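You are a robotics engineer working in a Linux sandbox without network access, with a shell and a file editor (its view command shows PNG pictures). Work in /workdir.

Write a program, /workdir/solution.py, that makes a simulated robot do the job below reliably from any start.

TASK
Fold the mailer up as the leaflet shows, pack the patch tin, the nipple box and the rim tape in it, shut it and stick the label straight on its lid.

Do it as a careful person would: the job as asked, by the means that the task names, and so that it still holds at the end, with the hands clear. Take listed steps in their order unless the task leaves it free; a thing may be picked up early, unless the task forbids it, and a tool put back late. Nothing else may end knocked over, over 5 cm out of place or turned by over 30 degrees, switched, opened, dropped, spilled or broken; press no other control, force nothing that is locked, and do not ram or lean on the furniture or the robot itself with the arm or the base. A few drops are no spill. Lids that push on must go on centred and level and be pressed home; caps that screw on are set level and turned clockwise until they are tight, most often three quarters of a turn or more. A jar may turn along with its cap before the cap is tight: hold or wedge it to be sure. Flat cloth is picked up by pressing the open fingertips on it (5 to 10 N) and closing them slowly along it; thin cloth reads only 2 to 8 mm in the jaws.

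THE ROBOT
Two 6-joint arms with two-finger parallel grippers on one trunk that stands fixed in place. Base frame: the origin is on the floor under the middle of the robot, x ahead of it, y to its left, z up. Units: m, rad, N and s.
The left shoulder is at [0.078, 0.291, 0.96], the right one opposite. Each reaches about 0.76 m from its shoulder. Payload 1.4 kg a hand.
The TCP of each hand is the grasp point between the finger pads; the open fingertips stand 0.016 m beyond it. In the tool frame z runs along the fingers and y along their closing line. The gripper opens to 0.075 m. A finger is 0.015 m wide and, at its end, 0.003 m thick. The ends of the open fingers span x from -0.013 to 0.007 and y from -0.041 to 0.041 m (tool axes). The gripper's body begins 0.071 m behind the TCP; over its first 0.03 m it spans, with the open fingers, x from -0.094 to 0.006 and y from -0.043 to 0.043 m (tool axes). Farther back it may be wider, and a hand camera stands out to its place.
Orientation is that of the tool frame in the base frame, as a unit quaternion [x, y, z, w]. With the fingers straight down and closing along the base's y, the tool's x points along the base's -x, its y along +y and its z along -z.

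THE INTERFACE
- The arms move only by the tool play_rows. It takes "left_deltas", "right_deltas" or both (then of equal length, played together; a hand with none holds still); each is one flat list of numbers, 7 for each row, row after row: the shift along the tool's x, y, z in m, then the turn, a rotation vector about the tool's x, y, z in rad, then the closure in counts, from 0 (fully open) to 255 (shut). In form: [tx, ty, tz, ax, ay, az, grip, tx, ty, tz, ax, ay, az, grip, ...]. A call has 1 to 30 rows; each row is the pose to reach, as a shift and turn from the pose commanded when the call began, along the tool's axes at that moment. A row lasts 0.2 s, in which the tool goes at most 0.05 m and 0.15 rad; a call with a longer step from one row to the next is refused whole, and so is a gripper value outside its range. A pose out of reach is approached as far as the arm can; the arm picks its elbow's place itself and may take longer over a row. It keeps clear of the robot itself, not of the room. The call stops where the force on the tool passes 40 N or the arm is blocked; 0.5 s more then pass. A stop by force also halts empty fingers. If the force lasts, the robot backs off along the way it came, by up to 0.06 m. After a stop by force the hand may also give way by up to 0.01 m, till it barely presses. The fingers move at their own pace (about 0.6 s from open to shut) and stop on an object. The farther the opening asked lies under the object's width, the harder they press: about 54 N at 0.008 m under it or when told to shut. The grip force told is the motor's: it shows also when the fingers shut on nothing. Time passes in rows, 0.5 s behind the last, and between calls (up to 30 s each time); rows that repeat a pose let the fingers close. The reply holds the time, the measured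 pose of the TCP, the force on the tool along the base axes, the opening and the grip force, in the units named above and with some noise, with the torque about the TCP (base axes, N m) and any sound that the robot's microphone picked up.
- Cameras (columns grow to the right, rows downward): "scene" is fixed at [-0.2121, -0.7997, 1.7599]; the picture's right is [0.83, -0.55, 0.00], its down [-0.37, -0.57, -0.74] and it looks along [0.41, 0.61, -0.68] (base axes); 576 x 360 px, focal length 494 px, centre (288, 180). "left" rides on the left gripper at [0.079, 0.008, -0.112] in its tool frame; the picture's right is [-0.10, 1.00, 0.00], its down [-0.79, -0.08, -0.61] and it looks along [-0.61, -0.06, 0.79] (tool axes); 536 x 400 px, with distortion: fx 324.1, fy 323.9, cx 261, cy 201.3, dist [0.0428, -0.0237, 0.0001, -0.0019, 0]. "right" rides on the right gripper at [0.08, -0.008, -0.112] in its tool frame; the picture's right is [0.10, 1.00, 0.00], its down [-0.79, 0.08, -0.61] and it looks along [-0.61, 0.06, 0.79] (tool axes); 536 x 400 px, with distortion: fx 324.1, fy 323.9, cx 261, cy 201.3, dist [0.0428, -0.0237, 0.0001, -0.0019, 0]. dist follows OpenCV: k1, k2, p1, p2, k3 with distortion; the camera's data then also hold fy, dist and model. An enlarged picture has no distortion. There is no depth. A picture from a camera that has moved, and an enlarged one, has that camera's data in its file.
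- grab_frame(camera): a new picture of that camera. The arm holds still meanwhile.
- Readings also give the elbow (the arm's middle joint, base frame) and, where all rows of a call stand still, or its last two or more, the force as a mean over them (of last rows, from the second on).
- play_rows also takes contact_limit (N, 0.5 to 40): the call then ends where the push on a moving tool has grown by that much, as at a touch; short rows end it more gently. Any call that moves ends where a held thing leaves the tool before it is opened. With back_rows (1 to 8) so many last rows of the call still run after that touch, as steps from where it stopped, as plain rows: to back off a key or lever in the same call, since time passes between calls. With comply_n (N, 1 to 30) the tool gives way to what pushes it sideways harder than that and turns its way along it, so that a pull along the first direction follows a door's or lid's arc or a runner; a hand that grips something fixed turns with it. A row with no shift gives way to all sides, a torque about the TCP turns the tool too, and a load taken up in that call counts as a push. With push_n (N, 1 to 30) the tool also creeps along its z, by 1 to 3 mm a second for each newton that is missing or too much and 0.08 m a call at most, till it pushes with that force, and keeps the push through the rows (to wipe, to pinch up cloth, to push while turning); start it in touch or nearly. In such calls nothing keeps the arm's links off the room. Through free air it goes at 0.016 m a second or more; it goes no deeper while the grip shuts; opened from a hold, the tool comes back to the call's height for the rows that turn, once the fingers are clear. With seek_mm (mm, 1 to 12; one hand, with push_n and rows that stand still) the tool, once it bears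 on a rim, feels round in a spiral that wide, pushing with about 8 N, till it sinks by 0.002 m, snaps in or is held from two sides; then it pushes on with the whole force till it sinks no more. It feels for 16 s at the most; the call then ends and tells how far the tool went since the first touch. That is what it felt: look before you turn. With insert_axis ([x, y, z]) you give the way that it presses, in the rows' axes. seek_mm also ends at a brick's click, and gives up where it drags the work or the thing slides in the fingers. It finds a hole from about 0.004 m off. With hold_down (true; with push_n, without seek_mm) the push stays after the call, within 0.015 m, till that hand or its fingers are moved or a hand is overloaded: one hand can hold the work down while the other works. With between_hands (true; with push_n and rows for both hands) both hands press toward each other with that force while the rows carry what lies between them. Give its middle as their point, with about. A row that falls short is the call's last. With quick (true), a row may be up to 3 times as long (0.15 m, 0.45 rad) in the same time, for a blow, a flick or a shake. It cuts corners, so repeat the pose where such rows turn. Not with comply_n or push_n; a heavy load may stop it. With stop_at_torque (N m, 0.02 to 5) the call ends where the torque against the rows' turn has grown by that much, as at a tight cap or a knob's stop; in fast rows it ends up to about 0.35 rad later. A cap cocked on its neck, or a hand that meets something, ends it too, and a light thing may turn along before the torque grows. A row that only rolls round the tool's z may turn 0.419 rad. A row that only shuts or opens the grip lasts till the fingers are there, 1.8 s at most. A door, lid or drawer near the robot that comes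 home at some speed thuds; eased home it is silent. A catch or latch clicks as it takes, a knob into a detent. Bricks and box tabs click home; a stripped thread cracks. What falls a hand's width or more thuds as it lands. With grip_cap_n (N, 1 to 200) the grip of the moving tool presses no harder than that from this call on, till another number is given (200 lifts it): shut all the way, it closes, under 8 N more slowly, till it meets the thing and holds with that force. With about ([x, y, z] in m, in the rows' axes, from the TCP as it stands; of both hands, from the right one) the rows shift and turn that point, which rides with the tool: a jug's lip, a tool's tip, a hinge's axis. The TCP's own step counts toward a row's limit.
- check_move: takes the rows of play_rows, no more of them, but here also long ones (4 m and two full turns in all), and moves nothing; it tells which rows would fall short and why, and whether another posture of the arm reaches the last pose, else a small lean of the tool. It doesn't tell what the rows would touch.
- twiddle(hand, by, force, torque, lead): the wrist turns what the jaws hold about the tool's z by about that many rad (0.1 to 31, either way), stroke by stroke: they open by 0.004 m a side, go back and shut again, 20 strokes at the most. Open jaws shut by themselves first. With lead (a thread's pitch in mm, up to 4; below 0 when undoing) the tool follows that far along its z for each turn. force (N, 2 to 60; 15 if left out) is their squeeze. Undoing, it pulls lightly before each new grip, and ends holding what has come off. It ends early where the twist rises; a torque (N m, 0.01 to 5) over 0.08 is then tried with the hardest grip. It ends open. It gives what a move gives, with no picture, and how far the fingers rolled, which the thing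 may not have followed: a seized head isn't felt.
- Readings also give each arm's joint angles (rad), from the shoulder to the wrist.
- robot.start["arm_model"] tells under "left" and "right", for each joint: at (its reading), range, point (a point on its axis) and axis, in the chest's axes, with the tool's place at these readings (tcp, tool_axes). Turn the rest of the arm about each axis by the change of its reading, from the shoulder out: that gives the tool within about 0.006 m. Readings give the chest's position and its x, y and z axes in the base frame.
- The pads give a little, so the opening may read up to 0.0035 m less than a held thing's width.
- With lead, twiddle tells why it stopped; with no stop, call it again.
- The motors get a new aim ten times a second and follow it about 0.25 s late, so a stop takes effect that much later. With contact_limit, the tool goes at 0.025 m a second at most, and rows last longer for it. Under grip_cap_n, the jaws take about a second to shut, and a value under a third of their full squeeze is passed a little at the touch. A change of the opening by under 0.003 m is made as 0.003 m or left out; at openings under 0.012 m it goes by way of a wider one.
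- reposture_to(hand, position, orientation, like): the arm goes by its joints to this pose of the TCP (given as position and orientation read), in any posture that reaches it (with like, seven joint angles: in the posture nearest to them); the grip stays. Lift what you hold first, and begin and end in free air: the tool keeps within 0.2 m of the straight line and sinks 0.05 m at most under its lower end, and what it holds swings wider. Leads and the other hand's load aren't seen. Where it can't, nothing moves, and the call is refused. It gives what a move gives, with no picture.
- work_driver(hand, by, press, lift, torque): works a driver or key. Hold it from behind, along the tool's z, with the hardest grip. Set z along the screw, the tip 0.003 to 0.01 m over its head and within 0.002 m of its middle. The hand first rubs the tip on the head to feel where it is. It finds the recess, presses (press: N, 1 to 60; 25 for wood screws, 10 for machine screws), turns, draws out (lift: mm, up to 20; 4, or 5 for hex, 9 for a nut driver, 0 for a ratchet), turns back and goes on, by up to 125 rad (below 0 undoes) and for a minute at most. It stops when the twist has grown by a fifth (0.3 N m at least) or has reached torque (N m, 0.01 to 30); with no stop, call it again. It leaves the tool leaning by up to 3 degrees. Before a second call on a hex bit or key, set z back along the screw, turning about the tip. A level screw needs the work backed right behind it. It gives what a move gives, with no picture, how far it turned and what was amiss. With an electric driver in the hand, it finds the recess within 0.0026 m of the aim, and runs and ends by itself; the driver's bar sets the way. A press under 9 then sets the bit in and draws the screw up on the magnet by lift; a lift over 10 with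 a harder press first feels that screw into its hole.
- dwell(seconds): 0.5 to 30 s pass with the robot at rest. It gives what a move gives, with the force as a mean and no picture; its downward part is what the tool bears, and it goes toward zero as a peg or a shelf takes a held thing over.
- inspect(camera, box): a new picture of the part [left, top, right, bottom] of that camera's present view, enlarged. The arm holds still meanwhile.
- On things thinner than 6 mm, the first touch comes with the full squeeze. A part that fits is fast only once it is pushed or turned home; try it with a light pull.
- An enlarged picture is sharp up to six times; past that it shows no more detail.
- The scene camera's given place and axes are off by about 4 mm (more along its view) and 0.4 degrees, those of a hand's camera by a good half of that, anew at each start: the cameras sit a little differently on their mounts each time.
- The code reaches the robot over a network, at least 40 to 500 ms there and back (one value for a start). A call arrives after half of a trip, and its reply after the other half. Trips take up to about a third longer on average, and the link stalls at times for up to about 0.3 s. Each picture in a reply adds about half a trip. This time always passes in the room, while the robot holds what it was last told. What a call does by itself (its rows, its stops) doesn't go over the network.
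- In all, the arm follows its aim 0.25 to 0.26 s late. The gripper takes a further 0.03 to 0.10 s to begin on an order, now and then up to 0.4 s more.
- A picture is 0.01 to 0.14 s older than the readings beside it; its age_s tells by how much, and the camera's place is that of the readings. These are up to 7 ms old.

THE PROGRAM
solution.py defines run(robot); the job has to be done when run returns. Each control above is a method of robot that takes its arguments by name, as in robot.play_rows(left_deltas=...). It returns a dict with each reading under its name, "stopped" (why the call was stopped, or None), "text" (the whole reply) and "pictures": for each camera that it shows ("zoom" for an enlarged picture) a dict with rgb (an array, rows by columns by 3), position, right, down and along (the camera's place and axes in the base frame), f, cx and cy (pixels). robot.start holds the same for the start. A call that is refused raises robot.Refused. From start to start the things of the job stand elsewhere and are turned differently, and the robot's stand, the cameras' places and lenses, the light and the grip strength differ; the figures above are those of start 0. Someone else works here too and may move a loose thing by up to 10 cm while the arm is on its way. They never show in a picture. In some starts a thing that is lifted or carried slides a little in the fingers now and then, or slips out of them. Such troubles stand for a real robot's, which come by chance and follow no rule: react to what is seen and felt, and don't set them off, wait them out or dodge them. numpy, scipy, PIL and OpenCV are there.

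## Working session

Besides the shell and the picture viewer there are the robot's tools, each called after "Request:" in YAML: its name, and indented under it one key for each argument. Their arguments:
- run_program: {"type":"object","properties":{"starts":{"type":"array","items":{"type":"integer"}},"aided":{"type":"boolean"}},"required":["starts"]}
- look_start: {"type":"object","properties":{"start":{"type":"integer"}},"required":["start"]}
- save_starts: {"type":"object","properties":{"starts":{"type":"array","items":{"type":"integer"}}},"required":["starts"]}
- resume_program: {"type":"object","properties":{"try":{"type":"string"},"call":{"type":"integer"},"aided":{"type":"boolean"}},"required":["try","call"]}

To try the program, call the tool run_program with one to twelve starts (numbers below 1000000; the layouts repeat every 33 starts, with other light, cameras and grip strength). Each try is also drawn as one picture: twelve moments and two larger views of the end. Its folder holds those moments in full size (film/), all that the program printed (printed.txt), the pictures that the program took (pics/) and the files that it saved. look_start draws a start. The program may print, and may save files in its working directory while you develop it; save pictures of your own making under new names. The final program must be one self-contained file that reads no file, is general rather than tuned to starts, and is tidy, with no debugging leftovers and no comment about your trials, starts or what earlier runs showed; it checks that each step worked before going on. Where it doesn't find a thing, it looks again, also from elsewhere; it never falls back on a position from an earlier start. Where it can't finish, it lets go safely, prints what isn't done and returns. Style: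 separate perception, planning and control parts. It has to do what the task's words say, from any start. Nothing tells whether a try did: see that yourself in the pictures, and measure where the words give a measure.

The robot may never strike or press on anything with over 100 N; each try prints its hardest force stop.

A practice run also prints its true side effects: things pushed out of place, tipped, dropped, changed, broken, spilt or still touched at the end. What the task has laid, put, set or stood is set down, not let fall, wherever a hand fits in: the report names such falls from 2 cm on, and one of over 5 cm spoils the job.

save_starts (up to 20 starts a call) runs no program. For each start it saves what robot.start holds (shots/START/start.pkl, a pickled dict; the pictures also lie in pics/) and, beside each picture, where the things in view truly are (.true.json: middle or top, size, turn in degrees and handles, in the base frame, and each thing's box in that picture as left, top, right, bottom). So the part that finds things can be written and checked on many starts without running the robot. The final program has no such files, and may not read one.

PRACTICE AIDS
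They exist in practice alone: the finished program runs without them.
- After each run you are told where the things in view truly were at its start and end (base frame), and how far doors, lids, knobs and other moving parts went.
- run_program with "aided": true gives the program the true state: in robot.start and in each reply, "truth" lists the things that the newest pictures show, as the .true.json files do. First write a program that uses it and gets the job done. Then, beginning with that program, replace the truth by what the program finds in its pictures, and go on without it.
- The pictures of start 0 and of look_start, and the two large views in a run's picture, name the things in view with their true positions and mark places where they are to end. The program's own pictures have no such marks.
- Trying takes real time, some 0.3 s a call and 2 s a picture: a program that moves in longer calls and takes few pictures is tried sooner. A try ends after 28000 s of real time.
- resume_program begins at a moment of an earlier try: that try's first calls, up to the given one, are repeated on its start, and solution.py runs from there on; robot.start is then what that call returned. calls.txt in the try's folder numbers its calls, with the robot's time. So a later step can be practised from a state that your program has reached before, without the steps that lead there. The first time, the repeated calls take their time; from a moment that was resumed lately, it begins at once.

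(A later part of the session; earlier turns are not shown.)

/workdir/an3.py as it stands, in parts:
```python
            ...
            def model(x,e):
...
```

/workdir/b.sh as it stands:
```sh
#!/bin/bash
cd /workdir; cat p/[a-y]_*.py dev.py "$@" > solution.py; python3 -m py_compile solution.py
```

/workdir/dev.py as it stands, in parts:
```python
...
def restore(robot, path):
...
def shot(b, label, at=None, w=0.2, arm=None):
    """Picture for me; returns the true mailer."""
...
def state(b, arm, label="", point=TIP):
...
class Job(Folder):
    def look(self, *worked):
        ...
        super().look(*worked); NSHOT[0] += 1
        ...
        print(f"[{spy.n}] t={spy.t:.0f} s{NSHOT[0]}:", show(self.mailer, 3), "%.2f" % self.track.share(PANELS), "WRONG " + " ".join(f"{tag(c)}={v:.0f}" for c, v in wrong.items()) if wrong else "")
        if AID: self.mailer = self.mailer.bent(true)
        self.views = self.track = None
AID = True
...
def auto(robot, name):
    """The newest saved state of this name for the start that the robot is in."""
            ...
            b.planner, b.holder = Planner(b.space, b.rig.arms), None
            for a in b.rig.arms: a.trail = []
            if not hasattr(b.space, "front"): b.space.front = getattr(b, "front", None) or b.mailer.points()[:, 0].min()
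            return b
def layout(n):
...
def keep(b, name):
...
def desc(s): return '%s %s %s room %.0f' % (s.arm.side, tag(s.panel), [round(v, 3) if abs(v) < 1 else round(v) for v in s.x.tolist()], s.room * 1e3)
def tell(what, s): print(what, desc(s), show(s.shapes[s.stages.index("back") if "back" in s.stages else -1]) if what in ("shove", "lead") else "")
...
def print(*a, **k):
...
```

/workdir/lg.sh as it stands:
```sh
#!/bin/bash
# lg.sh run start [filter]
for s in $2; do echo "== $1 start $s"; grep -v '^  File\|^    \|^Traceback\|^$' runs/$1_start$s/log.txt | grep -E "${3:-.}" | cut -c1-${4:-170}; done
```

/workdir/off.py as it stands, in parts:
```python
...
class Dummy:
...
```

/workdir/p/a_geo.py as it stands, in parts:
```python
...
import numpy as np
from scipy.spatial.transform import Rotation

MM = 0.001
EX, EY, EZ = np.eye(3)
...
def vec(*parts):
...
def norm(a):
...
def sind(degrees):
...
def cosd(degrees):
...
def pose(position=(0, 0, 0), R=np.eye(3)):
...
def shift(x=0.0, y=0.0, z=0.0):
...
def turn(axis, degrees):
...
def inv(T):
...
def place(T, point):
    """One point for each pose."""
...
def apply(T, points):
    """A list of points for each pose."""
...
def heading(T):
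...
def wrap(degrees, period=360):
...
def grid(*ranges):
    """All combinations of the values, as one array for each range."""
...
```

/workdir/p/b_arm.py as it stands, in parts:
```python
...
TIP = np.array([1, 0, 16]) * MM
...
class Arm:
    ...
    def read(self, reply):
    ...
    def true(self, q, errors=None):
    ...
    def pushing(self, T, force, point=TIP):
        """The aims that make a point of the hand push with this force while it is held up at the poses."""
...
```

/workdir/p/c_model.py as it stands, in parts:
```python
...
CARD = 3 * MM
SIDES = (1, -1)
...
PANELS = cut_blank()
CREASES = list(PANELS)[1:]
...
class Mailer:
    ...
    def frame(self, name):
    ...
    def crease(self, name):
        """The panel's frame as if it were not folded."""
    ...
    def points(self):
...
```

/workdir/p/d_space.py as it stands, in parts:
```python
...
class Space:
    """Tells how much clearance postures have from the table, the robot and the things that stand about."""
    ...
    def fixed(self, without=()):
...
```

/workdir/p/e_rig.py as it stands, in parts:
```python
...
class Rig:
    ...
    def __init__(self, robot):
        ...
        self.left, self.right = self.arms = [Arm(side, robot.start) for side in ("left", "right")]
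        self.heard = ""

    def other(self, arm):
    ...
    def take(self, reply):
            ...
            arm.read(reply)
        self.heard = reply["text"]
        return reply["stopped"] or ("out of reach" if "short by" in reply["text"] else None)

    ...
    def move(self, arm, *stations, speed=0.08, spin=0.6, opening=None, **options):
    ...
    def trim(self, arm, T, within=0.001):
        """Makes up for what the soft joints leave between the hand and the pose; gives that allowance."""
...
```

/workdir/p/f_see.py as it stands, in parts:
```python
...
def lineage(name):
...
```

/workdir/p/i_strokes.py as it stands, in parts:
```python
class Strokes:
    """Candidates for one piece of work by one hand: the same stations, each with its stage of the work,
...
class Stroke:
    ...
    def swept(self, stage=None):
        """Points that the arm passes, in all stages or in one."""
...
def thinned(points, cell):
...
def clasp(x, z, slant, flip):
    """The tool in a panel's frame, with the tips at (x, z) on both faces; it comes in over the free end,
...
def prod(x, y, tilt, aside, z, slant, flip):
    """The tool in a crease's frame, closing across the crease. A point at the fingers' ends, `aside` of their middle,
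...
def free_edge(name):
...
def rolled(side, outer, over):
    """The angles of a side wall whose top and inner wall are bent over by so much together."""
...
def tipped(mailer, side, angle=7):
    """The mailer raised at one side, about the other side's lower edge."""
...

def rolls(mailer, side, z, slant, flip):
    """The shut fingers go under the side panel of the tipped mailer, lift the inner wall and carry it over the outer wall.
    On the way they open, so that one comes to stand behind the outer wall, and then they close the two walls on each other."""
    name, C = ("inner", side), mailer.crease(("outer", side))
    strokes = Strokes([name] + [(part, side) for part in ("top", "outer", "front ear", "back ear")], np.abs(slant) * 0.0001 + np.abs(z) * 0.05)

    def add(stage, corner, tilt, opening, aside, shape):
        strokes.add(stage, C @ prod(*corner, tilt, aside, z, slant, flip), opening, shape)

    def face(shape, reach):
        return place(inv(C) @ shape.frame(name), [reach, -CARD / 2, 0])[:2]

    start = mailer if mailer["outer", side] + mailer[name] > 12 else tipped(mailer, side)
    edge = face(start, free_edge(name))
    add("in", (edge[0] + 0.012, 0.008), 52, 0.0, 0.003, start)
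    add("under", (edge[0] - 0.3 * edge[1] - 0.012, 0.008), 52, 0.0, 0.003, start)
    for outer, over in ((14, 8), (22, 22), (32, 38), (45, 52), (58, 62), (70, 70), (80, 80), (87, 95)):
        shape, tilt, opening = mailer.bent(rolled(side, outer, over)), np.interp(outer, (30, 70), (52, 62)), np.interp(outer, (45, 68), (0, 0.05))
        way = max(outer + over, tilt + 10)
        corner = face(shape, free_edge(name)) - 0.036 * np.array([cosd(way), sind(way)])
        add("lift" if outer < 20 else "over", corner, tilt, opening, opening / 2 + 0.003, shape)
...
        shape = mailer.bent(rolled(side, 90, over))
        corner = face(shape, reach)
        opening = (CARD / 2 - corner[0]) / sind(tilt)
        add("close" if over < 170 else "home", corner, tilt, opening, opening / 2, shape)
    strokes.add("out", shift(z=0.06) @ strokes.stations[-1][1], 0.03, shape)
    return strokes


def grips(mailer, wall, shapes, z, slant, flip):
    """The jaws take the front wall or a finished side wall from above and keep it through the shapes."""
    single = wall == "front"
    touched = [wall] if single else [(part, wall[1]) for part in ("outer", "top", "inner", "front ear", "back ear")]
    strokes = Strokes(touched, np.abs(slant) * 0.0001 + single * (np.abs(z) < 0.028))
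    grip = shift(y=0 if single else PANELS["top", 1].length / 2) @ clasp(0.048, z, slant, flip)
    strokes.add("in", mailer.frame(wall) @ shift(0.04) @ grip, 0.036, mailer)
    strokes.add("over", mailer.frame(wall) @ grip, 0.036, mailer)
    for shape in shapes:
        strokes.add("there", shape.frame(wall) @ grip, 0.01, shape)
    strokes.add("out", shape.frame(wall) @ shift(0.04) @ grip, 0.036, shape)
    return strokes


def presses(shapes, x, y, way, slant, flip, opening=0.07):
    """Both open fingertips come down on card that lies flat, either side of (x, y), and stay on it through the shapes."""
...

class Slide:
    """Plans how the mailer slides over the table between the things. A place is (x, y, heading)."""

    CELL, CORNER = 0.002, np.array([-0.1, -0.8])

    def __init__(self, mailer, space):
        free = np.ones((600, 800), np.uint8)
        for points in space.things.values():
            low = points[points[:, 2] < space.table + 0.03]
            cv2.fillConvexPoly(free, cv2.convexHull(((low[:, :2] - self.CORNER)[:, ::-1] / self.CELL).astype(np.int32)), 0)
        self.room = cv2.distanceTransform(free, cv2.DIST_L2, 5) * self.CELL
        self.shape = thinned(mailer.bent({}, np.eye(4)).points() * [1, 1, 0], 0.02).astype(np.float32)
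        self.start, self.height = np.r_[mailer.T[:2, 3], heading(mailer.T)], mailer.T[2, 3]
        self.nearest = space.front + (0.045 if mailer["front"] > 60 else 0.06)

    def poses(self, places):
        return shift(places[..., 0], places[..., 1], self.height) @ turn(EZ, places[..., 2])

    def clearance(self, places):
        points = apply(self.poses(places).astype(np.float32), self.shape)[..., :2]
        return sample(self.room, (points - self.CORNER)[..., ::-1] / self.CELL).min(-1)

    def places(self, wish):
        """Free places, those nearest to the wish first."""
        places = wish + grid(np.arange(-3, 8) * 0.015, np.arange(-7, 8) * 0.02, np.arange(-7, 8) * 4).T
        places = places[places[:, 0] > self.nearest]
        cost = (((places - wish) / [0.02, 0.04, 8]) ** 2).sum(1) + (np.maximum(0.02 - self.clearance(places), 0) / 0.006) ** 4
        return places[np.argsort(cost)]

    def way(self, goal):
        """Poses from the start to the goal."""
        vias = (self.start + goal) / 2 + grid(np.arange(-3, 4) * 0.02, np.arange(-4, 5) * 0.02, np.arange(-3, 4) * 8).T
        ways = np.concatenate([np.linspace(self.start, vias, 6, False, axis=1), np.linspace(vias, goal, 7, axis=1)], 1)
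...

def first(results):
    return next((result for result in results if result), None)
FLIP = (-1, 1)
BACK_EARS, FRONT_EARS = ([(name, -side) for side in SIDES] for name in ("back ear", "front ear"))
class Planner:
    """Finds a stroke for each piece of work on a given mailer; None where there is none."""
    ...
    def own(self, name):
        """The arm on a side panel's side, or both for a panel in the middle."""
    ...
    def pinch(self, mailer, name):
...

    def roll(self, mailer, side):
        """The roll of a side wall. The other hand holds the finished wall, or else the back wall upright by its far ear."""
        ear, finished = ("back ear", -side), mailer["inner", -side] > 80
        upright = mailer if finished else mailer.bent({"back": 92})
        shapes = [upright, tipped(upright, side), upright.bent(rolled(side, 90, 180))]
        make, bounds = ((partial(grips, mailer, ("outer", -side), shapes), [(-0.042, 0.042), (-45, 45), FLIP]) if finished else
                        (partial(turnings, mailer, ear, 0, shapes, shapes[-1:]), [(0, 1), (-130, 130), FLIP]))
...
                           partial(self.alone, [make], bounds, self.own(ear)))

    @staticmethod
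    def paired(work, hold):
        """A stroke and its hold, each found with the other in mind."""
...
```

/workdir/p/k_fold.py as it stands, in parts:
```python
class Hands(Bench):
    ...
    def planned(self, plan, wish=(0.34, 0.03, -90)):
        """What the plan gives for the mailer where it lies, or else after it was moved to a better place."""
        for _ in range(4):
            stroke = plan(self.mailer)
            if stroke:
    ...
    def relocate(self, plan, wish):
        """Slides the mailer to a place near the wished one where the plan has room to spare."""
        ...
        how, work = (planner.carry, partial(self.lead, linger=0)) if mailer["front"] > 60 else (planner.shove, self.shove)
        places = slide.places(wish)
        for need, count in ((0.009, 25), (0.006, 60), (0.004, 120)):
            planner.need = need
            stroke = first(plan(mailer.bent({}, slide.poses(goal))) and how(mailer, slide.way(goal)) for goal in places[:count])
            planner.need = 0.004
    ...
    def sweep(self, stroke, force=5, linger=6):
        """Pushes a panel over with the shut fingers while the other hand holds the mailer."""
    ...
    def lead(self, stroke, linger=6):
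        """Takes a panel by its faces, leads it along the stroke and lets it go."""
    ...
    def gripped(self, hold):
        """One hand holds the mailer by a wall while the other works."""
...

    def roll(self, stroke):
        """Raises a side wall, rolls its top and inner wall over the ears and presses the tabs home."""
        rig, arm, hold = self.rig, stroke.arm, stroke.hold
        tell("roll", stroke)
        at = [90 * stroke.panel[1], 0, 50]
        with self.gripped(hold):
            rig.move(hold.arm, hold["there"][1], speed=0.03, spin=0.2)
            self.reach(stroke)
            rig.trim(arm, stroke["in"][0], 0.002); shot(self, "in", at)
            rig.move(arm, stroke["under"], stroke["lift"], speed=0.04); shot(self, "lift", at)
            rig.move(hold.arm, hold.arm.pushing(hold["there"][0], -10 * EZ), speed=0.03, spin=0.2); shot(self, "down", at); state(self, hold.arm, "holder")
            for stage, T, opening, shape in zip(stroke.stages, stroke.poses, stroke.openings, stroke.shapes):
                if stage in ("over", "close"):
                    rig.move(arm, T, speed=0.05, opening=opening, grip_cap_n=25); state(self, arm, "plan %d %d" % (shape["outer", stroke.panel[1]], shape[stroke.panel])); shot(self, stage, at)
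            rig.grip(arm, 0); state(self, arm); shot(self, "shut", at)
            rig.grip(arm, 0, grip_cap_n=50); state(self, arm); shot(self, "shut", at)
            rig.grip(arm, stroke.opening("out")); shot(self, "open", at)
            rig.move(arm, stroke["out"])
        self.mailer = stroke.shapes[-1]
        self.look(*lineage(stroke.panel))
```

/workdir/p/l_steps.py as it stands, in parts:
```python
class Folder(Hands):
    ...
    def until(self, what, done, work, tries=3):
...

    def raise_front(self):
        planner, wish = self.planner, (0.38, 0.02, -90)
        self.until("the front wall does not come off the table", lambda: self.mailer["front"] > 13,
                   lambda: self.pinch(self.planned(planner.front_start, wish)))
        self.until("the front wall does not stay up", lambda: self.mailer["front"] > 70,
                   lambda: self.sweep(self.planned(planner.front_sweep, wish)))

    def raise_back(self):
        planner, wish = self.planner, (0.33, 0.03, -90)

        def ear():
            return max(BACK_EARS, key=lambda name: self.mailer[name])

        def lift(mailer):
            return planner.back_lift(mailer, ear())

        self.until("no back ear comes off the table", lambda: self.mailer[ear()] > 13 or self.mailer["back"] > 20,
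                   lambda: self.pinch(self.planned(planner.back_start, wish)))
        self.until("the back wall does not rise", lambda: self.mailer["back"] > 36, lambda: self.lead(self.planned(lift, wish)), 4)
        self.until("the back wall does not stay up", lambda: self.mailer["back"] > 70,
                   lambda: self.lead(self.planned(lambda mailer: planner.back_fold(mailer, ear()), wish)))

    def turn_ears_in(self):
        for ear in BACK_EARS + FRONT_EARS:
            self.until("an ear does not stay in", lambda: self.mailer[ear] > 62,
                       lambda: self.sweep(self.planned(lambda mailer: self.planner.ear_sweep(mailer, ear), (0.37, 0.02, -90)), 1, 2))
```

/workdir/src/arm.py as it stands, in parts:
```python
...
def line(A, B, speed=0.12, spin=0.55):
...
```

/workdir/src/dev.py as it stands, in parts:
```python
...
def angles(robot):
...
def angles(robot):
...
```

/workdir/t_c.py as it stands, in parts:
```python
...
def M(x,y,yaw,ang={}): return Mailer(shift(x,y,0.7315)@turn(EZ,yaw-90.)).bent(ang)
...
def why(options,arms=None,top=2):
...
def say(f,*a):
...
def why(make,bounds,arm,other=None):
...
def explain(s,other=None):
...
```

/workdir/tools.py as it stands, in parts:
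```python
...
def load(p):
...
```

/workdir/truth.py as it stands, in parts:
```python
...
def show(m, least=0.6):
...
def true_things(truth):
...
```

```bash
cd /workdir && python3 - <<'E'
p='p/i_strokes.py'; s=open(p).read()
a=s.index('def rolls('); e=s.index('def grips(')
s=s[:a]+'''def rolls(mailer, side, z, slant, flip):
    """The shut fingers go under the side panel, lift the inner wall and carry it over the outer wall. On the way they open,
    so that one comes to stand behind the outer wall; then they go down to the tabs and close the two walls on each other.
    A side panel that lies on the table is first raised by tipping the mailer."""
    name, C = ("inner", side), mailer.crease(("outer", side))
    strokes = Strokes([name] + [(part, side) for part in ("top", "outer", "front ear", "back ear")], np.abs(slant) * 0.0001 + np.abs(z) * 0.05)
    raised, bent = mailer["outer", side], mailer["top", side] + mailer[name]

    def add(stage, corner, tilt, opening, aside, shape):
        strokes.add(stage, C @ prod(*corner, tilt, aside, z, slant, flip), opening, shape)

    def face(shape, reach):
        return place(inv(C) @ shape.frame(name), [reach, -CARD / 2, 0])[:2]

    if raised < 25:
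        start = tipped(mailer, side) if face(mailer, free_edge(name))[1] < 0.025 else mailer
        edge = face(start, free_edge(name))
        add("in", (edge[0] + 0.012, 0.008), 52, 0.0, 0.003, start)
        add("under", (edge[0] - 0.3 * edge[1] - 0.012, 0.008), 52, 0.0, 0.003, start)
    for outer, over in ((14, 8), (22, 22), (32, 38), (45, 52), (58, 62), (70, 70), (80, 80), (87, 95)):
        over = max(over, min(bent, 110))
        shape, tilt, opening = mailer.bent(rolled(side, outer, over)), np.interp(outer, (30, 70), (52, 62)), np.interp(outer, (45, 68), (0, 0.05))
        way = max(outer + over, tilt + 10)
        corner = face(shape, free_edge(name)) - 0.036 * vec(cosd(way), sind(way))
        if outer > min(raised, 80) - 13:
            if not strokes.stations:
                add("in", corner + 0.045 * vec(cosd(tilt), sind(tilt)), tilt, opening, opening / 2 + 0.003, mailer)
            add("lift" if outer < 20 else "over", corner, tilt, opening, opening / 2 + 0.003, shape)
    for over, reach, tilt in ((115, 0.034, 64), (135, 0.038, 70), (148, 0.048, 80), (156, 0.065, 89), (178, 0.06, 90)):
        shape = mailer.bent(rolled(side, 90, over))
        corner = face(shape, reach)
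        opening = (CARD / 2 - corner[0]) / sind(tilt)
        add("over" if over < 170 else "home", corner, tilt, opening, opening / 2, shape)
    strokes.add("out", shift(z=0.075) @ strokes.stations[-1][1], 0.024, shape)
    return strokes


'''+s[e:]
a=s.index('def grips('); e=s.index('def presses(')
s=s[:a]+'''def grips(mailer, wall, shapes, z, slant, flip):
    """The jaws take the front wall or a finished side wall from above and keep it through the shapes."""
    single = wall == "front"
    touched = [wall] if single else [(part, wall[1]) for part in ("outer", "top", "inner", "front ear", "back ear")]
    strokes = Strokes(touched, np.abs(slant) * 0.0001 + single * (np.abs(z) < 0.028))
    grip = shift(y=0 if single else PANELS["top", 1].length / 2) @ clasp(0.048, z, slant, flip)
    strokes.add("in", mailer.frame(wall) @ shift(0.04) @ grip, 0.036, mailer)
    strokes.add("over", mailer.frame(wall) @ grip, 0.036, mailer)
    for shape in shapes:
        strokes.add("there", shape.frame(wall) @ grip, 0.01, shape)
    strokes.add("out", shape.frame(wall) @ shift(0.04) @ grip, 0.036, shape)
    return strokes


'''+s[e:]
a=s.index('    def roll(self, mailer, side):'); e=s.index('    @staticmethod\n    def paired')
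s=s[:a]+'''    def roll(self, mailer, side):
        """The roll of a side wall. The other hand holds the finished wall; or else the wall that leans out more, upright."""
        ear, wall = ("back ear", -side), ("outer", -side) if mailer["inner", -side] > 80 else "front"
        by_ear = wall == "front" and mailer["back"] < min(84, mailer["front"])
        upright = mailer.bent({"back": 92} if by_ear else {wall: 90})
        shapes = [upright, tipped(upright, side), upright.bent(rolled(side, 90, 180))]
        make, bounds = ((partial(turnings, mailer, ear, 0, shapes, shapes[-1:]), [(0, 1), (-130, 130), FLIP]) if by_ear else
                        (partial(grips, mailer, wall, shapes), [(-0.07, 0.07) if wall == "front" else (-0.036, 0.036), (-45, 45), FLIP]))
        return self.paired(partial(self.alone, [partial(rolls, upright, side)], [(-0.03, 0.03), (-40, 40), FLIP], self.own(("outer", side))),
                           partial(self.alone, [make], bounds, self.own(ear)))

'''+s[e:]
open(p,'w').write(s)
p='p/k_fold.py'; s=open(p).read()
a=s.index('    def roll(self, stroke):')
s=s[:a]+'''    def roll(self, stroke):
        """Raises a side wall, rolls its top and inner wall over the ears and works the tabs into their slots."""
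        rig, arm, hold, side = self.rig, stroke.arm, stroke.hold, stroke.panel[1]
        tell("roll", stroke)
        (upright, raised, _), home = hold["there"], stroke["home"][0]
        foot = pose(place(home, TIP), self.mailer.T[:3, :3])
        with self.gripped(hold):
            if stroke.shapes[0].T[2, 3] > self.mailer.T[2, 3] + MM:
                rig.move(hold.arm, raised, speed=0.03, spin=0.2)
            self.reach(stroke)
            rig.trim(arm, stroke["in"][0], 0.002)
            if "under" in stroke.stages:
                rig.move(arm, stroke["under"], stroke["lift"], speed=0.04)
            rig.move(hold.arm, hold.arm.pushing(upright, -5 * EZ), speed=0.03, spin=0.2)
            for stage, T, opening in zip(stroke.stages, stroke.poses, stroke.openings):
                if stage == "over":
                    rig.move(arm, T, speed=0.06, opening=opening, grip_cap_n=25)
            state(self, arm); shot(self, "before")
            rig.sounds = []
            rig.move(arm, home, speed=0.02, opening=0, grip_cap_n=50)
            for lean in (-6, 6, -9, 8, -11):
                state(self, arm, "lean"); shot(self, "lean")
                if len(rig.sounds) < 2:
                    rig.move(arm, foot @ turn(EY, side * lean) @ inv(foot) @ home, spin=0.2)
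                else: break
            rig.move(arm, home, spin=0.2)
            rig.grip(arm, stroke.opening("out"))
            rig.move(arm, stroke["out"])
        self.mailer = stroke.shapes[-1] if rig.sounds else self.mailer.bent(rolled(side, 62, 96))
        self.look(*lineage(stroke.panel))
'''
open(p,'w').write(s)
p='p/e_rig.py'; s=open(p).read()
s=s.replace('self.heard = ""','self.sounds = []')
s=s.replace('''        self.heard = reply["text"]
''','''        self.sounds += [sound for line in reply["text"].splitlines() if line.startswith("heard:") for sound in line[6:].split(",")]
''')
open(p,'w').write(s)
p='dev.py'; s=open(p).read()
s=s.replace('''        if AID: self.mailer = self.mailer.bent(true)''','''        if AID: self.mailer = self.mailer.bent({**{c: guess[c] for c in CREASES if c not in worked or abs(guess[c] - self.mailer[c]) > 15}, **true})''')
s=s.replace('''            for a in b.rig.arms: a.trail = []
''','''            for a in b.rig.arms: a.trail = []
            b.rig.sounds = []
''')
open(p,'w').write(s)
E
cat > t_e.py <<'E'
exec(open('/workdir/t_c.py').read())
b=restore(Dummy(),'048_start15/roll1.pkl'); L,R=b.rig.arms; PL=b.planner=Planner(b.space,b.rig.arms)
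ang={**b.mailer.angles,'front':88,'back':88}; print(show(b.mailer))
for P in [(0.39,0.0,0),(0.38,-0.04,0),(0.38,-0.08,0),(0.35,-0.06,0)]:
    print(P); s=say(PL.roll,M(*P,ang),-1)
    if s: explain(s)
for o,v in ((62,96),(35,30),(15,20)):
    s=say(PL.roll,M(0.38,-0.06,0,{**ang,**rolled(-1,o,v)}),-1); print(s and s.stages)
E
python3 t_e.py
cat > x/h6.py <<'E'

@guarded
def run(robot):
    b = auto(robot, "roll1"); b.mailer.angles.update({"front": 88, "back": 88, ("front ear", 1): 90, ("back ear", 1): 90}); b.look()
    b.roll(b.planned(lambda m: b.planner.roll(m, -1), (0.38, -0.05, -90))); b.look(); keep(b, "roll2")
E
./b.sh x/h6.py
```

```text
at 390.3,1.2,0.0 front=83 back=92 lid=-2 flap=-1 feR=81 beR=81 oR=90 tR=89 iR=89 feL=82 beL=81 tL=1
(0.39, 0.0, 0)
   none  0.8s
(0.38, -0.04, 0)
   none  0.7s
(0.38, -0.08, 0)
   none  1.1s
(0.35, -0.06, 0)
   none  0.6s
   left iL [-0.021, -19, -0.948] room 12 | right oR [0.004, 45, 0.31] room 16 3.4s
('in', 'over', 'over', 'over', 'over', 'over', 'over', 'over', 'over', 'home', 'out')
   left iL [-0.021, -19, -0.948] room 12 | right oR [0.004, 45, 0.31] room 16 4.1s
('in', 'over', 'over', 'over', 'over', 'over', 'over', 'over', 'over', 'over', 'over', 'home', 'out')
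   none  0.9s
None
```

```bash
cd /workdir && cat > t_e.py <<'E'
exec(open('/workdir/t_c.py').read())
b=restore(Dummy(),'048_start15/roll1.pkl'); L,R=b.rig.arms; PL=b.planner=Planner(b.space,b.rig.arms)
ang={**b.mailer.angles,'front':88,'back':88}; print(show(b.mailer))
for P in [(0.38,-0.08,0),(0.38,-0.12,0),(0.33,-0.12,0),(0.38,-0.08,20),(0.38,-0.08,-20),(0.36,-0.1,30)]:
    print(P); why(partial(rolls,M(*P,ang),-1),[(-0.03,0.03),(-40,40),FLIP],L); say(PL.roll,M(*P,ang),-1)
for n in range(33):
    t=true_things(layout(n)); f=t.get('feeder'); print(n, 'feeder', f[:2,3].round(2) if f is not None else None, 'tray', t['tray'][:2,3].round(2), end=' | ' if n%3<2 else '\n')
E
python3 t_e.py
```

```text
at 390.3,1.2,0.0 front=83 back=92 lid=-2 flap=-1 feR=81 beR=81 oR=90 tR=89 iR=89 feL=82 beL=81 tL=1
(0.38, -0.08, 0)
    left iL [0.013, -6, -0.293] room -18 cost 0.001 ['flap@home14 -34', 'lid@home14 -14', 'wL@over10 -13', 'feeder@in0 -2']
   none  1.2s
(0.38, -0.12, 0)
    left iL [-0.021, -19, -0.948] room 12 cost 0.003 ['front@home14 12', 'oL@home14 12', 'tL@over13 14', 'wL@over12 14']
   left iL [-0.021, -19, -0.948] room 12 | right oR [-0.025, 42, 1] room 12 4.7s
(0.33, -0.12, 0)
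    left iL [-0.03, -11, -0.512] room 10 cost 0.003 ['wL@over13 10', 'own@in0 10', 'flap@home14 10', 'lid@home14 11']
   left iL [-0.03, -11, -0.512] room 10 | right oR [-0.017, 45, 0.315] room 6 3.3s
(0.38, -0.08, 20)
    left iL [0.006, -5, -0.296] room -18 cost 0.001 ['flap@home14 -34', 'lid@home14 -15', 'wL@over10 -13', 'own@in0 -4']
   none  0.7s
(0.38, -0.08, -20)
    left iL [0.024, -37, -0.382] room 3 cost 0.005 ['iL@home14 3', 'tL@home14 3', 'feeder@in0 3', 'wL@over13 4']
   none  2.5s
(0.36, -0.1, 30)
    left iL [0.002, 32, -0.372] room -19 cost 0.003 ['wL@over12 -15', 'lid@over13 -15', 'own@in0 -4', 'feeder@in0 -2']
   none  0.6s
0 feeder [0.38 0.47] tray [ 0.47 -0.2 ] | 1 feeder [0.46 0.48] tray [ 0.4  -0.25] | 2 feeder [0.53 0.31] tray [ 0.62 -0.34]
3 feeder [0.46 0.4 ] tray [ 0.59 -0.26] | 4 feeder [0.3  0.41] tray [ 0.36 -0.3 ] | 5 feeder [0.39 0.36] tray [ 0.34 -0.35]
6 feeder [0.49 0.33] tray [ 0.38 -0.41] | 7 feeder [0.49 0.42] tray [ 0.57 -0.22] | 8 feeder [0.52 0.44] tray [ 0.54 -0.31]
9 feeder [0.39 0.36] tray [ 0.51 -0.4 ] | 10 feeder [0.33 0.39] tray [ 0.26 -0.36] | 11 feeder [0.36 0.32] tray [ 0.53 -0.31]
12 feeder [0.37 0.43] tray [ 0.5  -0.31] | 13 feeder [0.5  0.37] tray [ 0.5  -0.38] | 14 feeder [0.37 0.35] tray [ 0.47 -0.34]
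15 feeder [0.37 0.33] tray [ 0.38 -0.41] | 16 feeder [0.44 0.49] tray [ 0.5  -0.26] | 17 feeder [0.34 0.32] tray [ 0.48 -0.42]
18 feeder None tray [ 0.48 -0.26] | 19 feeder [0.41 0.41] tray [ 0.56 -0.33] | 20 feeder [0.5 0.3] tray [ 0.53 -0.43]
21 feeder [0.44 0.45] tray [ 0.51 -0.31] | 22 feeder [0.43 0.29] tray [ 0.56 -0.46] | 23 feeder [0.52 0.24] tray [ 0.51 -0.4 ]
24 feeder [0.35 0.5 ] tray [ 0.38 -0.26] | 25 feeder [0.41 0.45] tray [ 0.44 -0.27] | 26 feeder [0.3  0.42] tray [ 0.45 -0.28]
27 feeder [0.4  0.34] tray [ 0.48 -0.34] | 28 feeder [0.43 0.49] tray [ 0.34 -0.23] | 29 feeder [0.39 0.44] tray [ 0.47 -0.26]
30 feeder [0.48 0.46] tray [ 0.61 -0.24] | 31 feeder [0.37 0.45] tray [ 0.4  -0.27] | 32 feeder [0.46 0.3 ] tray [ 0.57 -0.44]
```

```bash
cd /workdir && python3 - <<'E'
p='p/i_strokes.py'; s=open(p).read()
a=s.index('class Slide:'); e=s.index('def first(')
s=s[:a]+'''class Slide:
    """Plans how the mailer slides over the table between the things. A place is (x, y, heading)."""

    def __init__(self, mailer, space):
        self.things = cKDTree(space.fixed())
        self.shape = thinned(mailer.bent({}, np.eye(4)).points(), 0.02)
        self.start, self.height = np.r_[mailer.T[:2, 3], heading(mailer.T)], mailer.T[2, 3]
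        self.nearest = space.front + (0.045 if mailer["front"] > 60 else 0.06)

    def poses(self, places):
        return shift(places[..., 0], places[..., 1], self.height) @ turn(EZ, places[..., 2])

    def lack(self, places, points, wanted=0.02):
        """How much clearance points in the mailer's frame lack at each place."""
        return (wanted - self.things.query(apply(self.poses(places), points), distance_upper_bound=wanted)[0].min(-1, initial=1)).clip(0)

    def places(self, wish, hands):
        """Free places, those nearest to the wish first; `hands` are the points that the hands will pass at the wished one."""
        places = wish + grid(np.arange(-3, 8) * 0.015, np.arange(-9, 10) * 0.02, np.arange(-7, 8) * 4).T
        places, hands = places[places[:, 0] > self.nearest], apply(inv(self.poses(wish)), hands[hands[:, 2] < self.height + 0.13])
        cost = (((places - wish) / [0.02, 0.04, 8]) ** 2).sum(1) + (self.lack(places, self.shape) / 0.006) ** 4
        return places[np.argsort(cost + (self.lack(places, hands) / 0.004) ** 2)]

    def way(self, goal):
        """Poses from the start to the goal."""
        vias = (self.start + goal) / 2 + grid(np.arange(-3, 4) * 0.02, np.arange(-4, 5) * 0.02, np.arange(-2, 3) * 12).T
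        ways = np.concatenate([np.linspace(self.start, vias, 6, False, axis=1), np.linspace(vias, goal, 7, axis=1)], 1)
        length = norm(np.diff(ways, axis=1) * [1, 1, 0.004]).sum(1)
        return self.poses(ways[np.argmin(length + 1000 * (self.lack(ways, self.shape) ** 2).mean(1) + (vias[:, 0] < self.nearest))])


'''+s[e:]
open(p,'w').write(s)
p='p/a_geo.py'; s=open(p).read()
s=s.replace("from scipy.spatial.transform","from scipy.spatial import cKDTree\nfrom scipy.spatial.transform")
open(p,'w').write(s)
p='p/k_fold.py'; s=open(p).read()
s=s.replace('''        places = slide.places(wish)
''','''        model = plan(Planner(Space(self.space.table), planner.arms), mailer.bent({}, slide.poses(wish)))
        places = slide.places(wish, np.vstack([np.zeros((0, 3))] + [stroke.swept() for stroke in (model, model and model.hold) if stroke]))
''')
s=s.replace("stroke = plan(self.mailer)","stroke = plan(self.planner, self.mailer)")
s=s.replace("first(plan(mailer.bent({}, slide.poses(goal)))","first(plan(planner, mailer.bent({}, slide.poses(goal)))")
open(p,'w').write(s)
p='p/l_steps.py'; s=open(p).read()
a=s.index('    def raise_front')
s=s[:a]+'''    def raise_front(self):
        wish = (0.38, 0.02, -90)
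        self.until("the front wall does not come off the table", lambda: self.mailer["front"] > 13,
                   lambda: self.pinch(self.planned(Planner.front_start, wish)))
        self.until("the front wall does not stay up", lambda: self.mailer["front"] > 70,
                   lambda: self.sweep(self.planned(Planner.front_sweep, wish)))

    def raise_back(self):
        wish = (0.33, 0.03, -90)

        def ear():
            return max(BACK_EARS, key=lambda name: self.mailer[name])

        self.until("no back ear comes off the table", lambda: self.mailer[ear()] > 13 or self.mailer["back"] > 20,
                   lambda: self.pinch(self.planned(Planner.back_start, wish)))
        self.until("the back wall does not rise", lambda: self.mailer["back"] > 36,
                   lambda: self.lead(self.planned(partial(Planner.back_lift, ear=ear()), wish)), 4)
        self.until("the back wall does not stay up", lambda: self.mailer["back"] > 70,
                   lambda: self.lead(self.planned(partial(Planner.back_fold, ear=ear()), wish)))

    def turn_ears_in(self):
        for ear in BACK_EARS + FRONT_EARS:
            self.until("an ear does not stay in", lambda: self.mailer[ear] > 62,
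                       lambda: self.sweep(self.planned(partial(Planner.ear_sweep, ear=ear), (0.37, 0.02, -90)), 1, 2))

    def roll_sides(self):
        for side in SIDES:
            self.until("a side wall does not click home", lambda: self.mailer["inner", side] > 80,
                       lambda: self.roll(self.planned(partial(Planner.roll, side=side), (0.38, 0.02 * side, -90))))
'''
open(p,'w').write(s)
E
cat > t_e.py <<'E'
exec(open('/workdir/t_c.py').read())
b=restore(Dummy(),'048_start15/roll1.pkl'); L,R=b.rig.arms; PL=b.planner=Planner(b.space,b.rig.arms)
b.mailer.angles.update({'front':88,'back':88}); b.lead=lambda s,linger: print(desc(s),show(s.shapes[-1]))
t0=time.time(); b.relocate(partial(Planner.roll,side=-1),np.array((0.38,-0.02,-90))); print(time.time()-t0)
E
python3 t_e.py
cat > x/h6.py <<'E'

@guarded
def run(robot):
    b = auto(robot, "roll1"); b.mailer.angles.update({"front": 88, "back": 88, ("front ear", 1): 90, ("back ear", 1): 90}); b.look()
    b.roll_sides(); b.look(); keep(b, "roll2")
E
./b.sh x/h6.py
```

```text
left front [0.745, 12, 0.01] room 40 at 380.0,-120.0,0.0 front=90 back=88 lid=-2 flap=-1 feR=81 beR=81 oR=90 tR=89 iR=89 feL=82 beL=81 tL=1
10.549636125564575
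```

Request:
resume_program:
  try: "048_start15"
  call: 311
  aided: true

```text
start 15: the program ran to its end; ended at 769 s after 61 calls; force stops 0; side effects: none; picture: runs/049_start15/film.png
truly, at the start (base frame, m): mailer middle [0.409, -0.049, 0.731], turned -115.0 degrees; patch tin middle [0.408, -0.476, 0.742], turned -153.0 degrees; mailer inside top [0.413, -0.051, 0.733], turned -115.0 degrees; nipple box middle [0.379, -0.41, 0.742], turned -162.0 degrees; rim tape middle [0.354, -0.34, 0.742], turned -157.0 degrees; label middle [0.332, 0.328, 0.805], turned -93.0 degrees; blue nipple driver middle [0.412, 0.49, 0.796], turned -90.0 degrees; label feeder middle [0.369, 0.326, 0.767], turned -93.0 degrees; driver holder middle [0.41, 0.49, 0.753], turned -90.0 degrees; mailer right inner wall middle [0.323, -0.234, 0.731], turned to 0.0 degrees (shut 90.0, open 0.0); spares tray middle [0.38, -0.407, 0.736], turned -157.0 degrees; mailer right wall top middle [0.339, -0.199, 0.731], turned to 0.0 degrees (shut 90.0, open 0.0); plug rack middle [0.285, 0.53, 0.741], turned -90.0 degrees; mailer right outer wall middle [0.356, -0.163, 0.731], turned to -0.0 degrees (shut 90.0, open 0.0); mailer right back ear middle [0.446, -0.188, 0.731], turned to 0.0 degrees (shut 90.0, open 0.0); mailer right front ear middle [0.28, -0.11, 0.731], turned to -0.0 degrees (shut 90.0, open 0.0)
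truly, at the end (base frame, m): mailer middle [0.379, -0.119, 0.731], turned -89.0 degrees; patch tin middle [0.408, -0.476, 0.742], turned -153.0 degrees; mailer inside top [0.383, -0.119, 0.733], turned -89.0 degrees; nipple box middle [0.379, -0.41, 0.742], turned -162.0 degrees; rim tape middle [0.354, -0.34, 0.742], turned -157.0 degrees; label middle [0.332, 0.328, 0.805], turned -93.0 degrees; mailer right lid wing middle [0.435, -0.222, 0.859], turned to 0.3 degrees (shut 90.0, open 0.0); mailer right wall top middle [0.38, -0.204, 0.805], turned to 78.5 degrees (shut 90.0, open 0.0); mailer left lid wing middle [0.432, -0.014, 0.859], turned to -0.8 degrees (shut 90.0, open 0.0); mailer tuck flap middle [0.432, -0.118, 0.947], turned to 0.0 degrees (shut 90.0, open 0.0); mailer left wall top middle [0.378, -0.034, 0.805], turned to 78.7 degrees (shut 90.0, open 0.0); mailer right front ear middle [0.348, -0.204, 0.767], turned to 89.5 degrees (shut 90.0, open 0.0); mailer right outer wall middle [0.38, -0.207, 0.768], turned to 89.7 degrees (shut 90.0, open 0.0); mailer right inner wall middle [0.38, -0.2, 0.77], turned to 100.8 degrees (shut 90.0, open 0.0); mailer lid middle [0.433, -0.118, 0.859], turned to -0.1 degrees (shut 90.0, open 0.0); label feeder middle [0.369, 0.326, 0.767], turned -93.0 degrees
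truly, parts that move: mailer right inner wall turns from 90 (shut) to 0 (open) degrees: 0 at the start, 0 to 104.1 on the way, 100.8 at the end; mailer right wall top turns from 90 (shut) to 0 (open) degrees: 0 at the start, 0 to 91.2 on the way, 78.5 at the end; mailer right outer wall turns from 90 (shut) to 0 (open) degrees: -0 at the start, -0 to 90.3 on the way, 89.7 at the end; mailer right back ear turns from 90 (shut) to 0 (open) degrees: 0 at the start, 0 to 90 on the way, 89.5 at the end; mailer right front ear turns from 90 (shut) to 0 (open) degrees: -0 at the start, -0 to 90.7 on the way, 89.5 at the end; mailer left lid wing turns from 90 (shut) to 0 (open) degrees: 0.1 at the start, -0.8 to 0.1 on the way, -0.8 at the end; mailer left front ear turns from 90 (shut) to 0 (open) degrees: 81.5 at the start, 81.3 to 90 on the way, 89.5 at the end; mailer right lid wing turns from 90 (shut) to 0 (open) degrees: 0.3 at the start, 0.3 to 0.3 on the way, 0.3 at the end
real 191 s, cpu 31 s
```

```bash
cd /workdir; ./lg.sh 049 "15" '.' 170 | tail -30
```

```text
== 049 start 15
from /workdir/runs/048_start15/roll1.pkl
[316] t=663 s1: at 392.5,1.4,1.2 front=86 back=91 feR=90 beR=90 oR=89 tR=65 iR=65 feL=83 beL=78 0.63 WRONG tR=80
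lead left front [0.745, 12, 0.01] room 35 at 380.0,-120.0,0.0 front=90 back=88 feR=90 beR=90 oR=90 tR=80 iR=89 feL=81 beL=80 tL=1
  [320] led l tip [ 86.6 -71.8  50.6] aim-at [-0.1  1.   0.6] F [-5.2 -3.1  0.1] w 2.7 sq 29
  [321] led: true front=90 back=90 feR=90 oR=90 tR=80 iR=99 feL=81 beL=80 at 380.2,-118.9,0.6 
[328] t=691 s3: at 381.0,-118.9,0.2 front=112 back=90 feR=90 beR=90 oR=88 tR=79 iR=89 feL=83 beL=76 0.57 WRONG iR=99
roll left iL [-0.018, -20, -0.015] room 11 
grip right oR [-0.027, 43, 0.382] room 12 
  [347]  l tip [-66.9 -16.2  18.3] aim-at [-4.9 -1.4 -1. ] F [-3.6 -0.9  2.6] w 34.7 sq 1
  [348] before: true feR=90 beR=90 oR=90 tR=81 iR=100 feL=89 beL=90 oL=89 tL=89 iL=69 at 379.4,-125.8,0.1 
  [349] lean l tip [-80.1 -16.4  15.7] aim-at [-3.7 -1.2 -0.5] F [-0.4 -3.7  0. ] w 9.0 sq 30
  [350] lean: true feR=90 beR=90 oR=90 tR=81 iR=100 feL=90 beL=90 oL=90 tL=76 iL=105 at 379.3,-124.3,0.1 
  [351] lean l tip [-79.5 -17.3  17.6] aim-at [-4.4 -0.3 -2.4] F [-8.7 -3.3  5. ] w 9.4 sq 52
  [352] lean: true feR=90 beR=90 oR=90 tR=81 iR=100 feL=90 beL=90 oL=90 tL=79 iL=101 at 379.9,-124.5,-0.4 
  [353] lean l tip [-86.  -17.7  16. ] aim-at [ 2.2  0.1 -0.8] F [10.3  3.7  6.5] w 9.4 sq 54
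  [354] lean: true feR=90 beR=90 oR=90 tR=80 iR=100 feL=90 beL=90 oL=90 tL=74 iL=106 at 379.9,-116.6,1.4 
  [355] TEXT heard: click, click
  [355] lean l tip [-79.4 -17.9  21.4] aim-at [-4.4  0.3 -6.2] F [-12.7  -5.1  13.4] w 9.7 sq 55
  [356] lean: true feR=90 beR=90 oR=90 tR=80 iR=100 feL=90 beL=90 oL=90 tL=80 iL=100 at 380.1,-125.2,-0.4 
[367] t=759 s9: at 380.6,-117.1,0.8 front=87 back=91 feR=89 beR=90 oR=88 tR=79 iR=99 feL=80 beL=81 oL=88 tL=87 iL=89 0.59 
[371] t=764 s10: at 380.8,-117.3,0.6 front=88 back=92 flap=3 feR=89 beR=89 oR=89 tR=77 iR=101 feL=81 beL=83 oL=90 tL=63 iL=63 0.64 WRONG tL=79
SAVED roll2 after call 372 t=764
```

```bash
cd /workdir && cat > t_e.py <<'E'
exec(open('/workdir/off.py').read())
for t in layout(15):
    if any(k in t['name'] for k in ('tin','nipple box','tape','tray','label','inside')): print(t)
for n in range(33):
    d={t['name']:t for t in layout(n)}
    s=''
    for k in ('patch tin','nipple box','rim tape'):
        c=np.array(d[k]['centre'][:2]); v=c-[0.06,-0.3]
        s+=' %s r%.2f rel%4.0f %s'%(k[:3],norm(v),wrap(d[k]['yaw']-np.degrees(np.arctan2(v[1],v[0])),180),'' if n%8 else d[k]['size'])
    print(n,s)
import shutil
ims=[]
for n in range(33):
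    d=json.load(open(f'shots/{n}/pics/000_right.true.json')); d=d if isinstance(d,list) else d['things']
    if sum(t['name'] in ('patch tin','nipple box','rim tape') for t in d)==3: ims.append(f'shots/{n}/pics/000_right.png')
print(len(ims)); tools.grid(ims[:6],'v/a.png',cols=3,size=(480,358))
E
python3 t_e.py
```

```text
{'name': 'patch tin', 'centre': [0.408, -0.476, 0.742], 'size': [0.07, 0.042, 0.016], 'yaw': -153.0, 'tilt': 0, 'foot_top_z': [0.734, 0.75], 'box': [80, 126, 154, 196]}
{'name': 'mailer inside', 'top': [0.413, -0.051, 0.733], 'size': [0.132, 0.086], 'yaw': -115.0}
{'name': 'nipple box', 'centre': [0.379, -0.41, 0.742], 'size': [0.058, 0.04, 0.017], 'yaw': -162.0, 'tilt': 0, 'foot_top_z': [0.734, 0.751], 'box': [147, 108, 206, 169]}
{'name': 'rim tape', 'centre': [0.354, -0.34, 0.742], 'size': [0.052, 0.052, 0.016], 'yaw': -157.0, 'tilt': 0, 'foot_top_z': [0.734, 0.75], 'box': [219, 95, 271, 149]}
{'name': 'label', 'centre': [0.332, 0.328, 0.805], 'size': [0.1, 0.092, 0.0], 'yaw': -93.0, 'tilt': 0, 'foot_top_z': [0.804, 0.806]}
{'name': 'label feeder', 'centre': [0.369, 0.326, 0.767], 'size': [0.12, 0.118, 0.075], 'yaw': -93.0, 'tilt': 0, 'foot_top_z': [0.73, 0.805]}
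{'name': 'spares tray', 'centre': [0.38, -0.407, 0.736], 'size': [0.12, 0.24, 0.012], 'yaw': -157.0, 'tilt': 0, 'foot_top_z': [0.73, 0.742], 'box': [51, 44, 302, 207]}
0  pat r0.46 rel -27 [0.07, 0.042, 0.016] nip r0.43 rel -28 [0.058, 0.04, 0.017] rim r0.40 rel -13 [0.052, 0.052, 0.016]
1  pat r0.37 rel -28  nip r0.34 rel -27  rim r0.32 rel -10 
2  pat r0.62 rel  60  nip r0.56 rel  47  rim r0.51 rel  46 
3  pat r0.50 rel -15  nip r0.52 rel -32  rim r0.57 rel -33 
4  pat r0.36 rel  62  nip r0.30 rel  47  rim r0.24 rel  40 
5  pat r0.22 rel -59  nip r0.28 rel -75  rim r0.35 rel -73 
6  pat r0.34 rel  11  nip r0.33 rel -11  rim r0.35 rel -18 
7  pat r0.44 rel -78  nip r0.51 rel -88  rim r0.59 rel -84 
8  pat r0.43 rel  39 [0.07, 0.042, 0.016] nip r0.48 rel  37 [0.058, 0.04, 0.017] rim r0.53 rel  48 [0.052, 0.052, 0.016]
9  pat r0.45 rel   3  nip r0.46 rel -15  rim r0.48 rel -19 
10  pat r0.22 rel  29  nip r0.20 rel   1  rim r0.21 rel -14 
11  pat r0.49 rel  20  nip r0.47 rel   3  rim r0.47 rel  -1 
12  pat r0.47 rel  30  nip r0.44 rel  12  rim r0.42 rel   8 
13  pat r0.37 rel -75  nip r0.45 rel -86  rim r0.52 rel -82 
14  pat r0.34 rel -86  nip r0.41 rel  85  rim r0.49 rel -90 
15  pat r0.39 rel  54  nip r0.34 rel  37  rim r0.30 rel  31 
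16  pat r0.42 rel -13 [0.07, 0.042, 0.016] nip r0.45 rel -31 [0.058, 0.04, 0.017] rim r0.49 rel -33 [0.052, 0.052, 0.016]
17  pat r0.41 rel  22  nip r0.44 rel  22  rim r0.47 rel  36 
18  pat r0.34 rel -78  nip r0.42 rel -89  rim r0.49 rel -84 
19  pat r0.57 rel -80  nip r0.50 rel -87  rim r0.43 rel -82 
20  pat r0.53 rel -43  nip r0.49 rel -46  rim r0.44 rel -35 
21  pat r0.52 rel  66  nip r0.45 rel  53  rim r0.40 rel  50 
22  pat r0.59 rel  69  nip r0.52 rel  57  rim r0.46 rel  57 
23  pat r0.39 rel -88  nip r0.46 rel  83  rim r0.53 rel  89 
24  pat r0.28 rel -23 [0.07, 0.042, 0.016] nip r0.32 rel -44 [0.058, 0.04, 0.017] rim r0.37 rel -47 [0.052, 0.052, 0.016]
25  pat r0.32 rel -65  nip r0.38 rel -78  rim r0.45 rel -75 
26  pat r0.33 rel  57  nip r0.39 rel  54  rim r0.45 rel  64 
27  pat r0.49 rel -68  nip r0.42 rel -74  rim r0.35 rel -65 
28  pat r0.36 rel  72  nip r0.29 rel  58  rim r0.23 rel  54 
29  pat r0.49 rel  88  nip r0.42 rel  78  rim r0.34 rel  81 
30  pat r0.62 rel -58  nip r0.56 rel -64  rim r0.50 rel -54 
31  pat r0.29 rel -36  nip r0.34 rel -55  rim r0.41 rel -56 
32  pat r0.46 rel -65 [0.07, 0.042, 0.016] nip r0.53 rel -77 [0.058, 0.04, 0.017] rim r0.60 rel -74 [0.052, 0.052, 0.016]
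33
```

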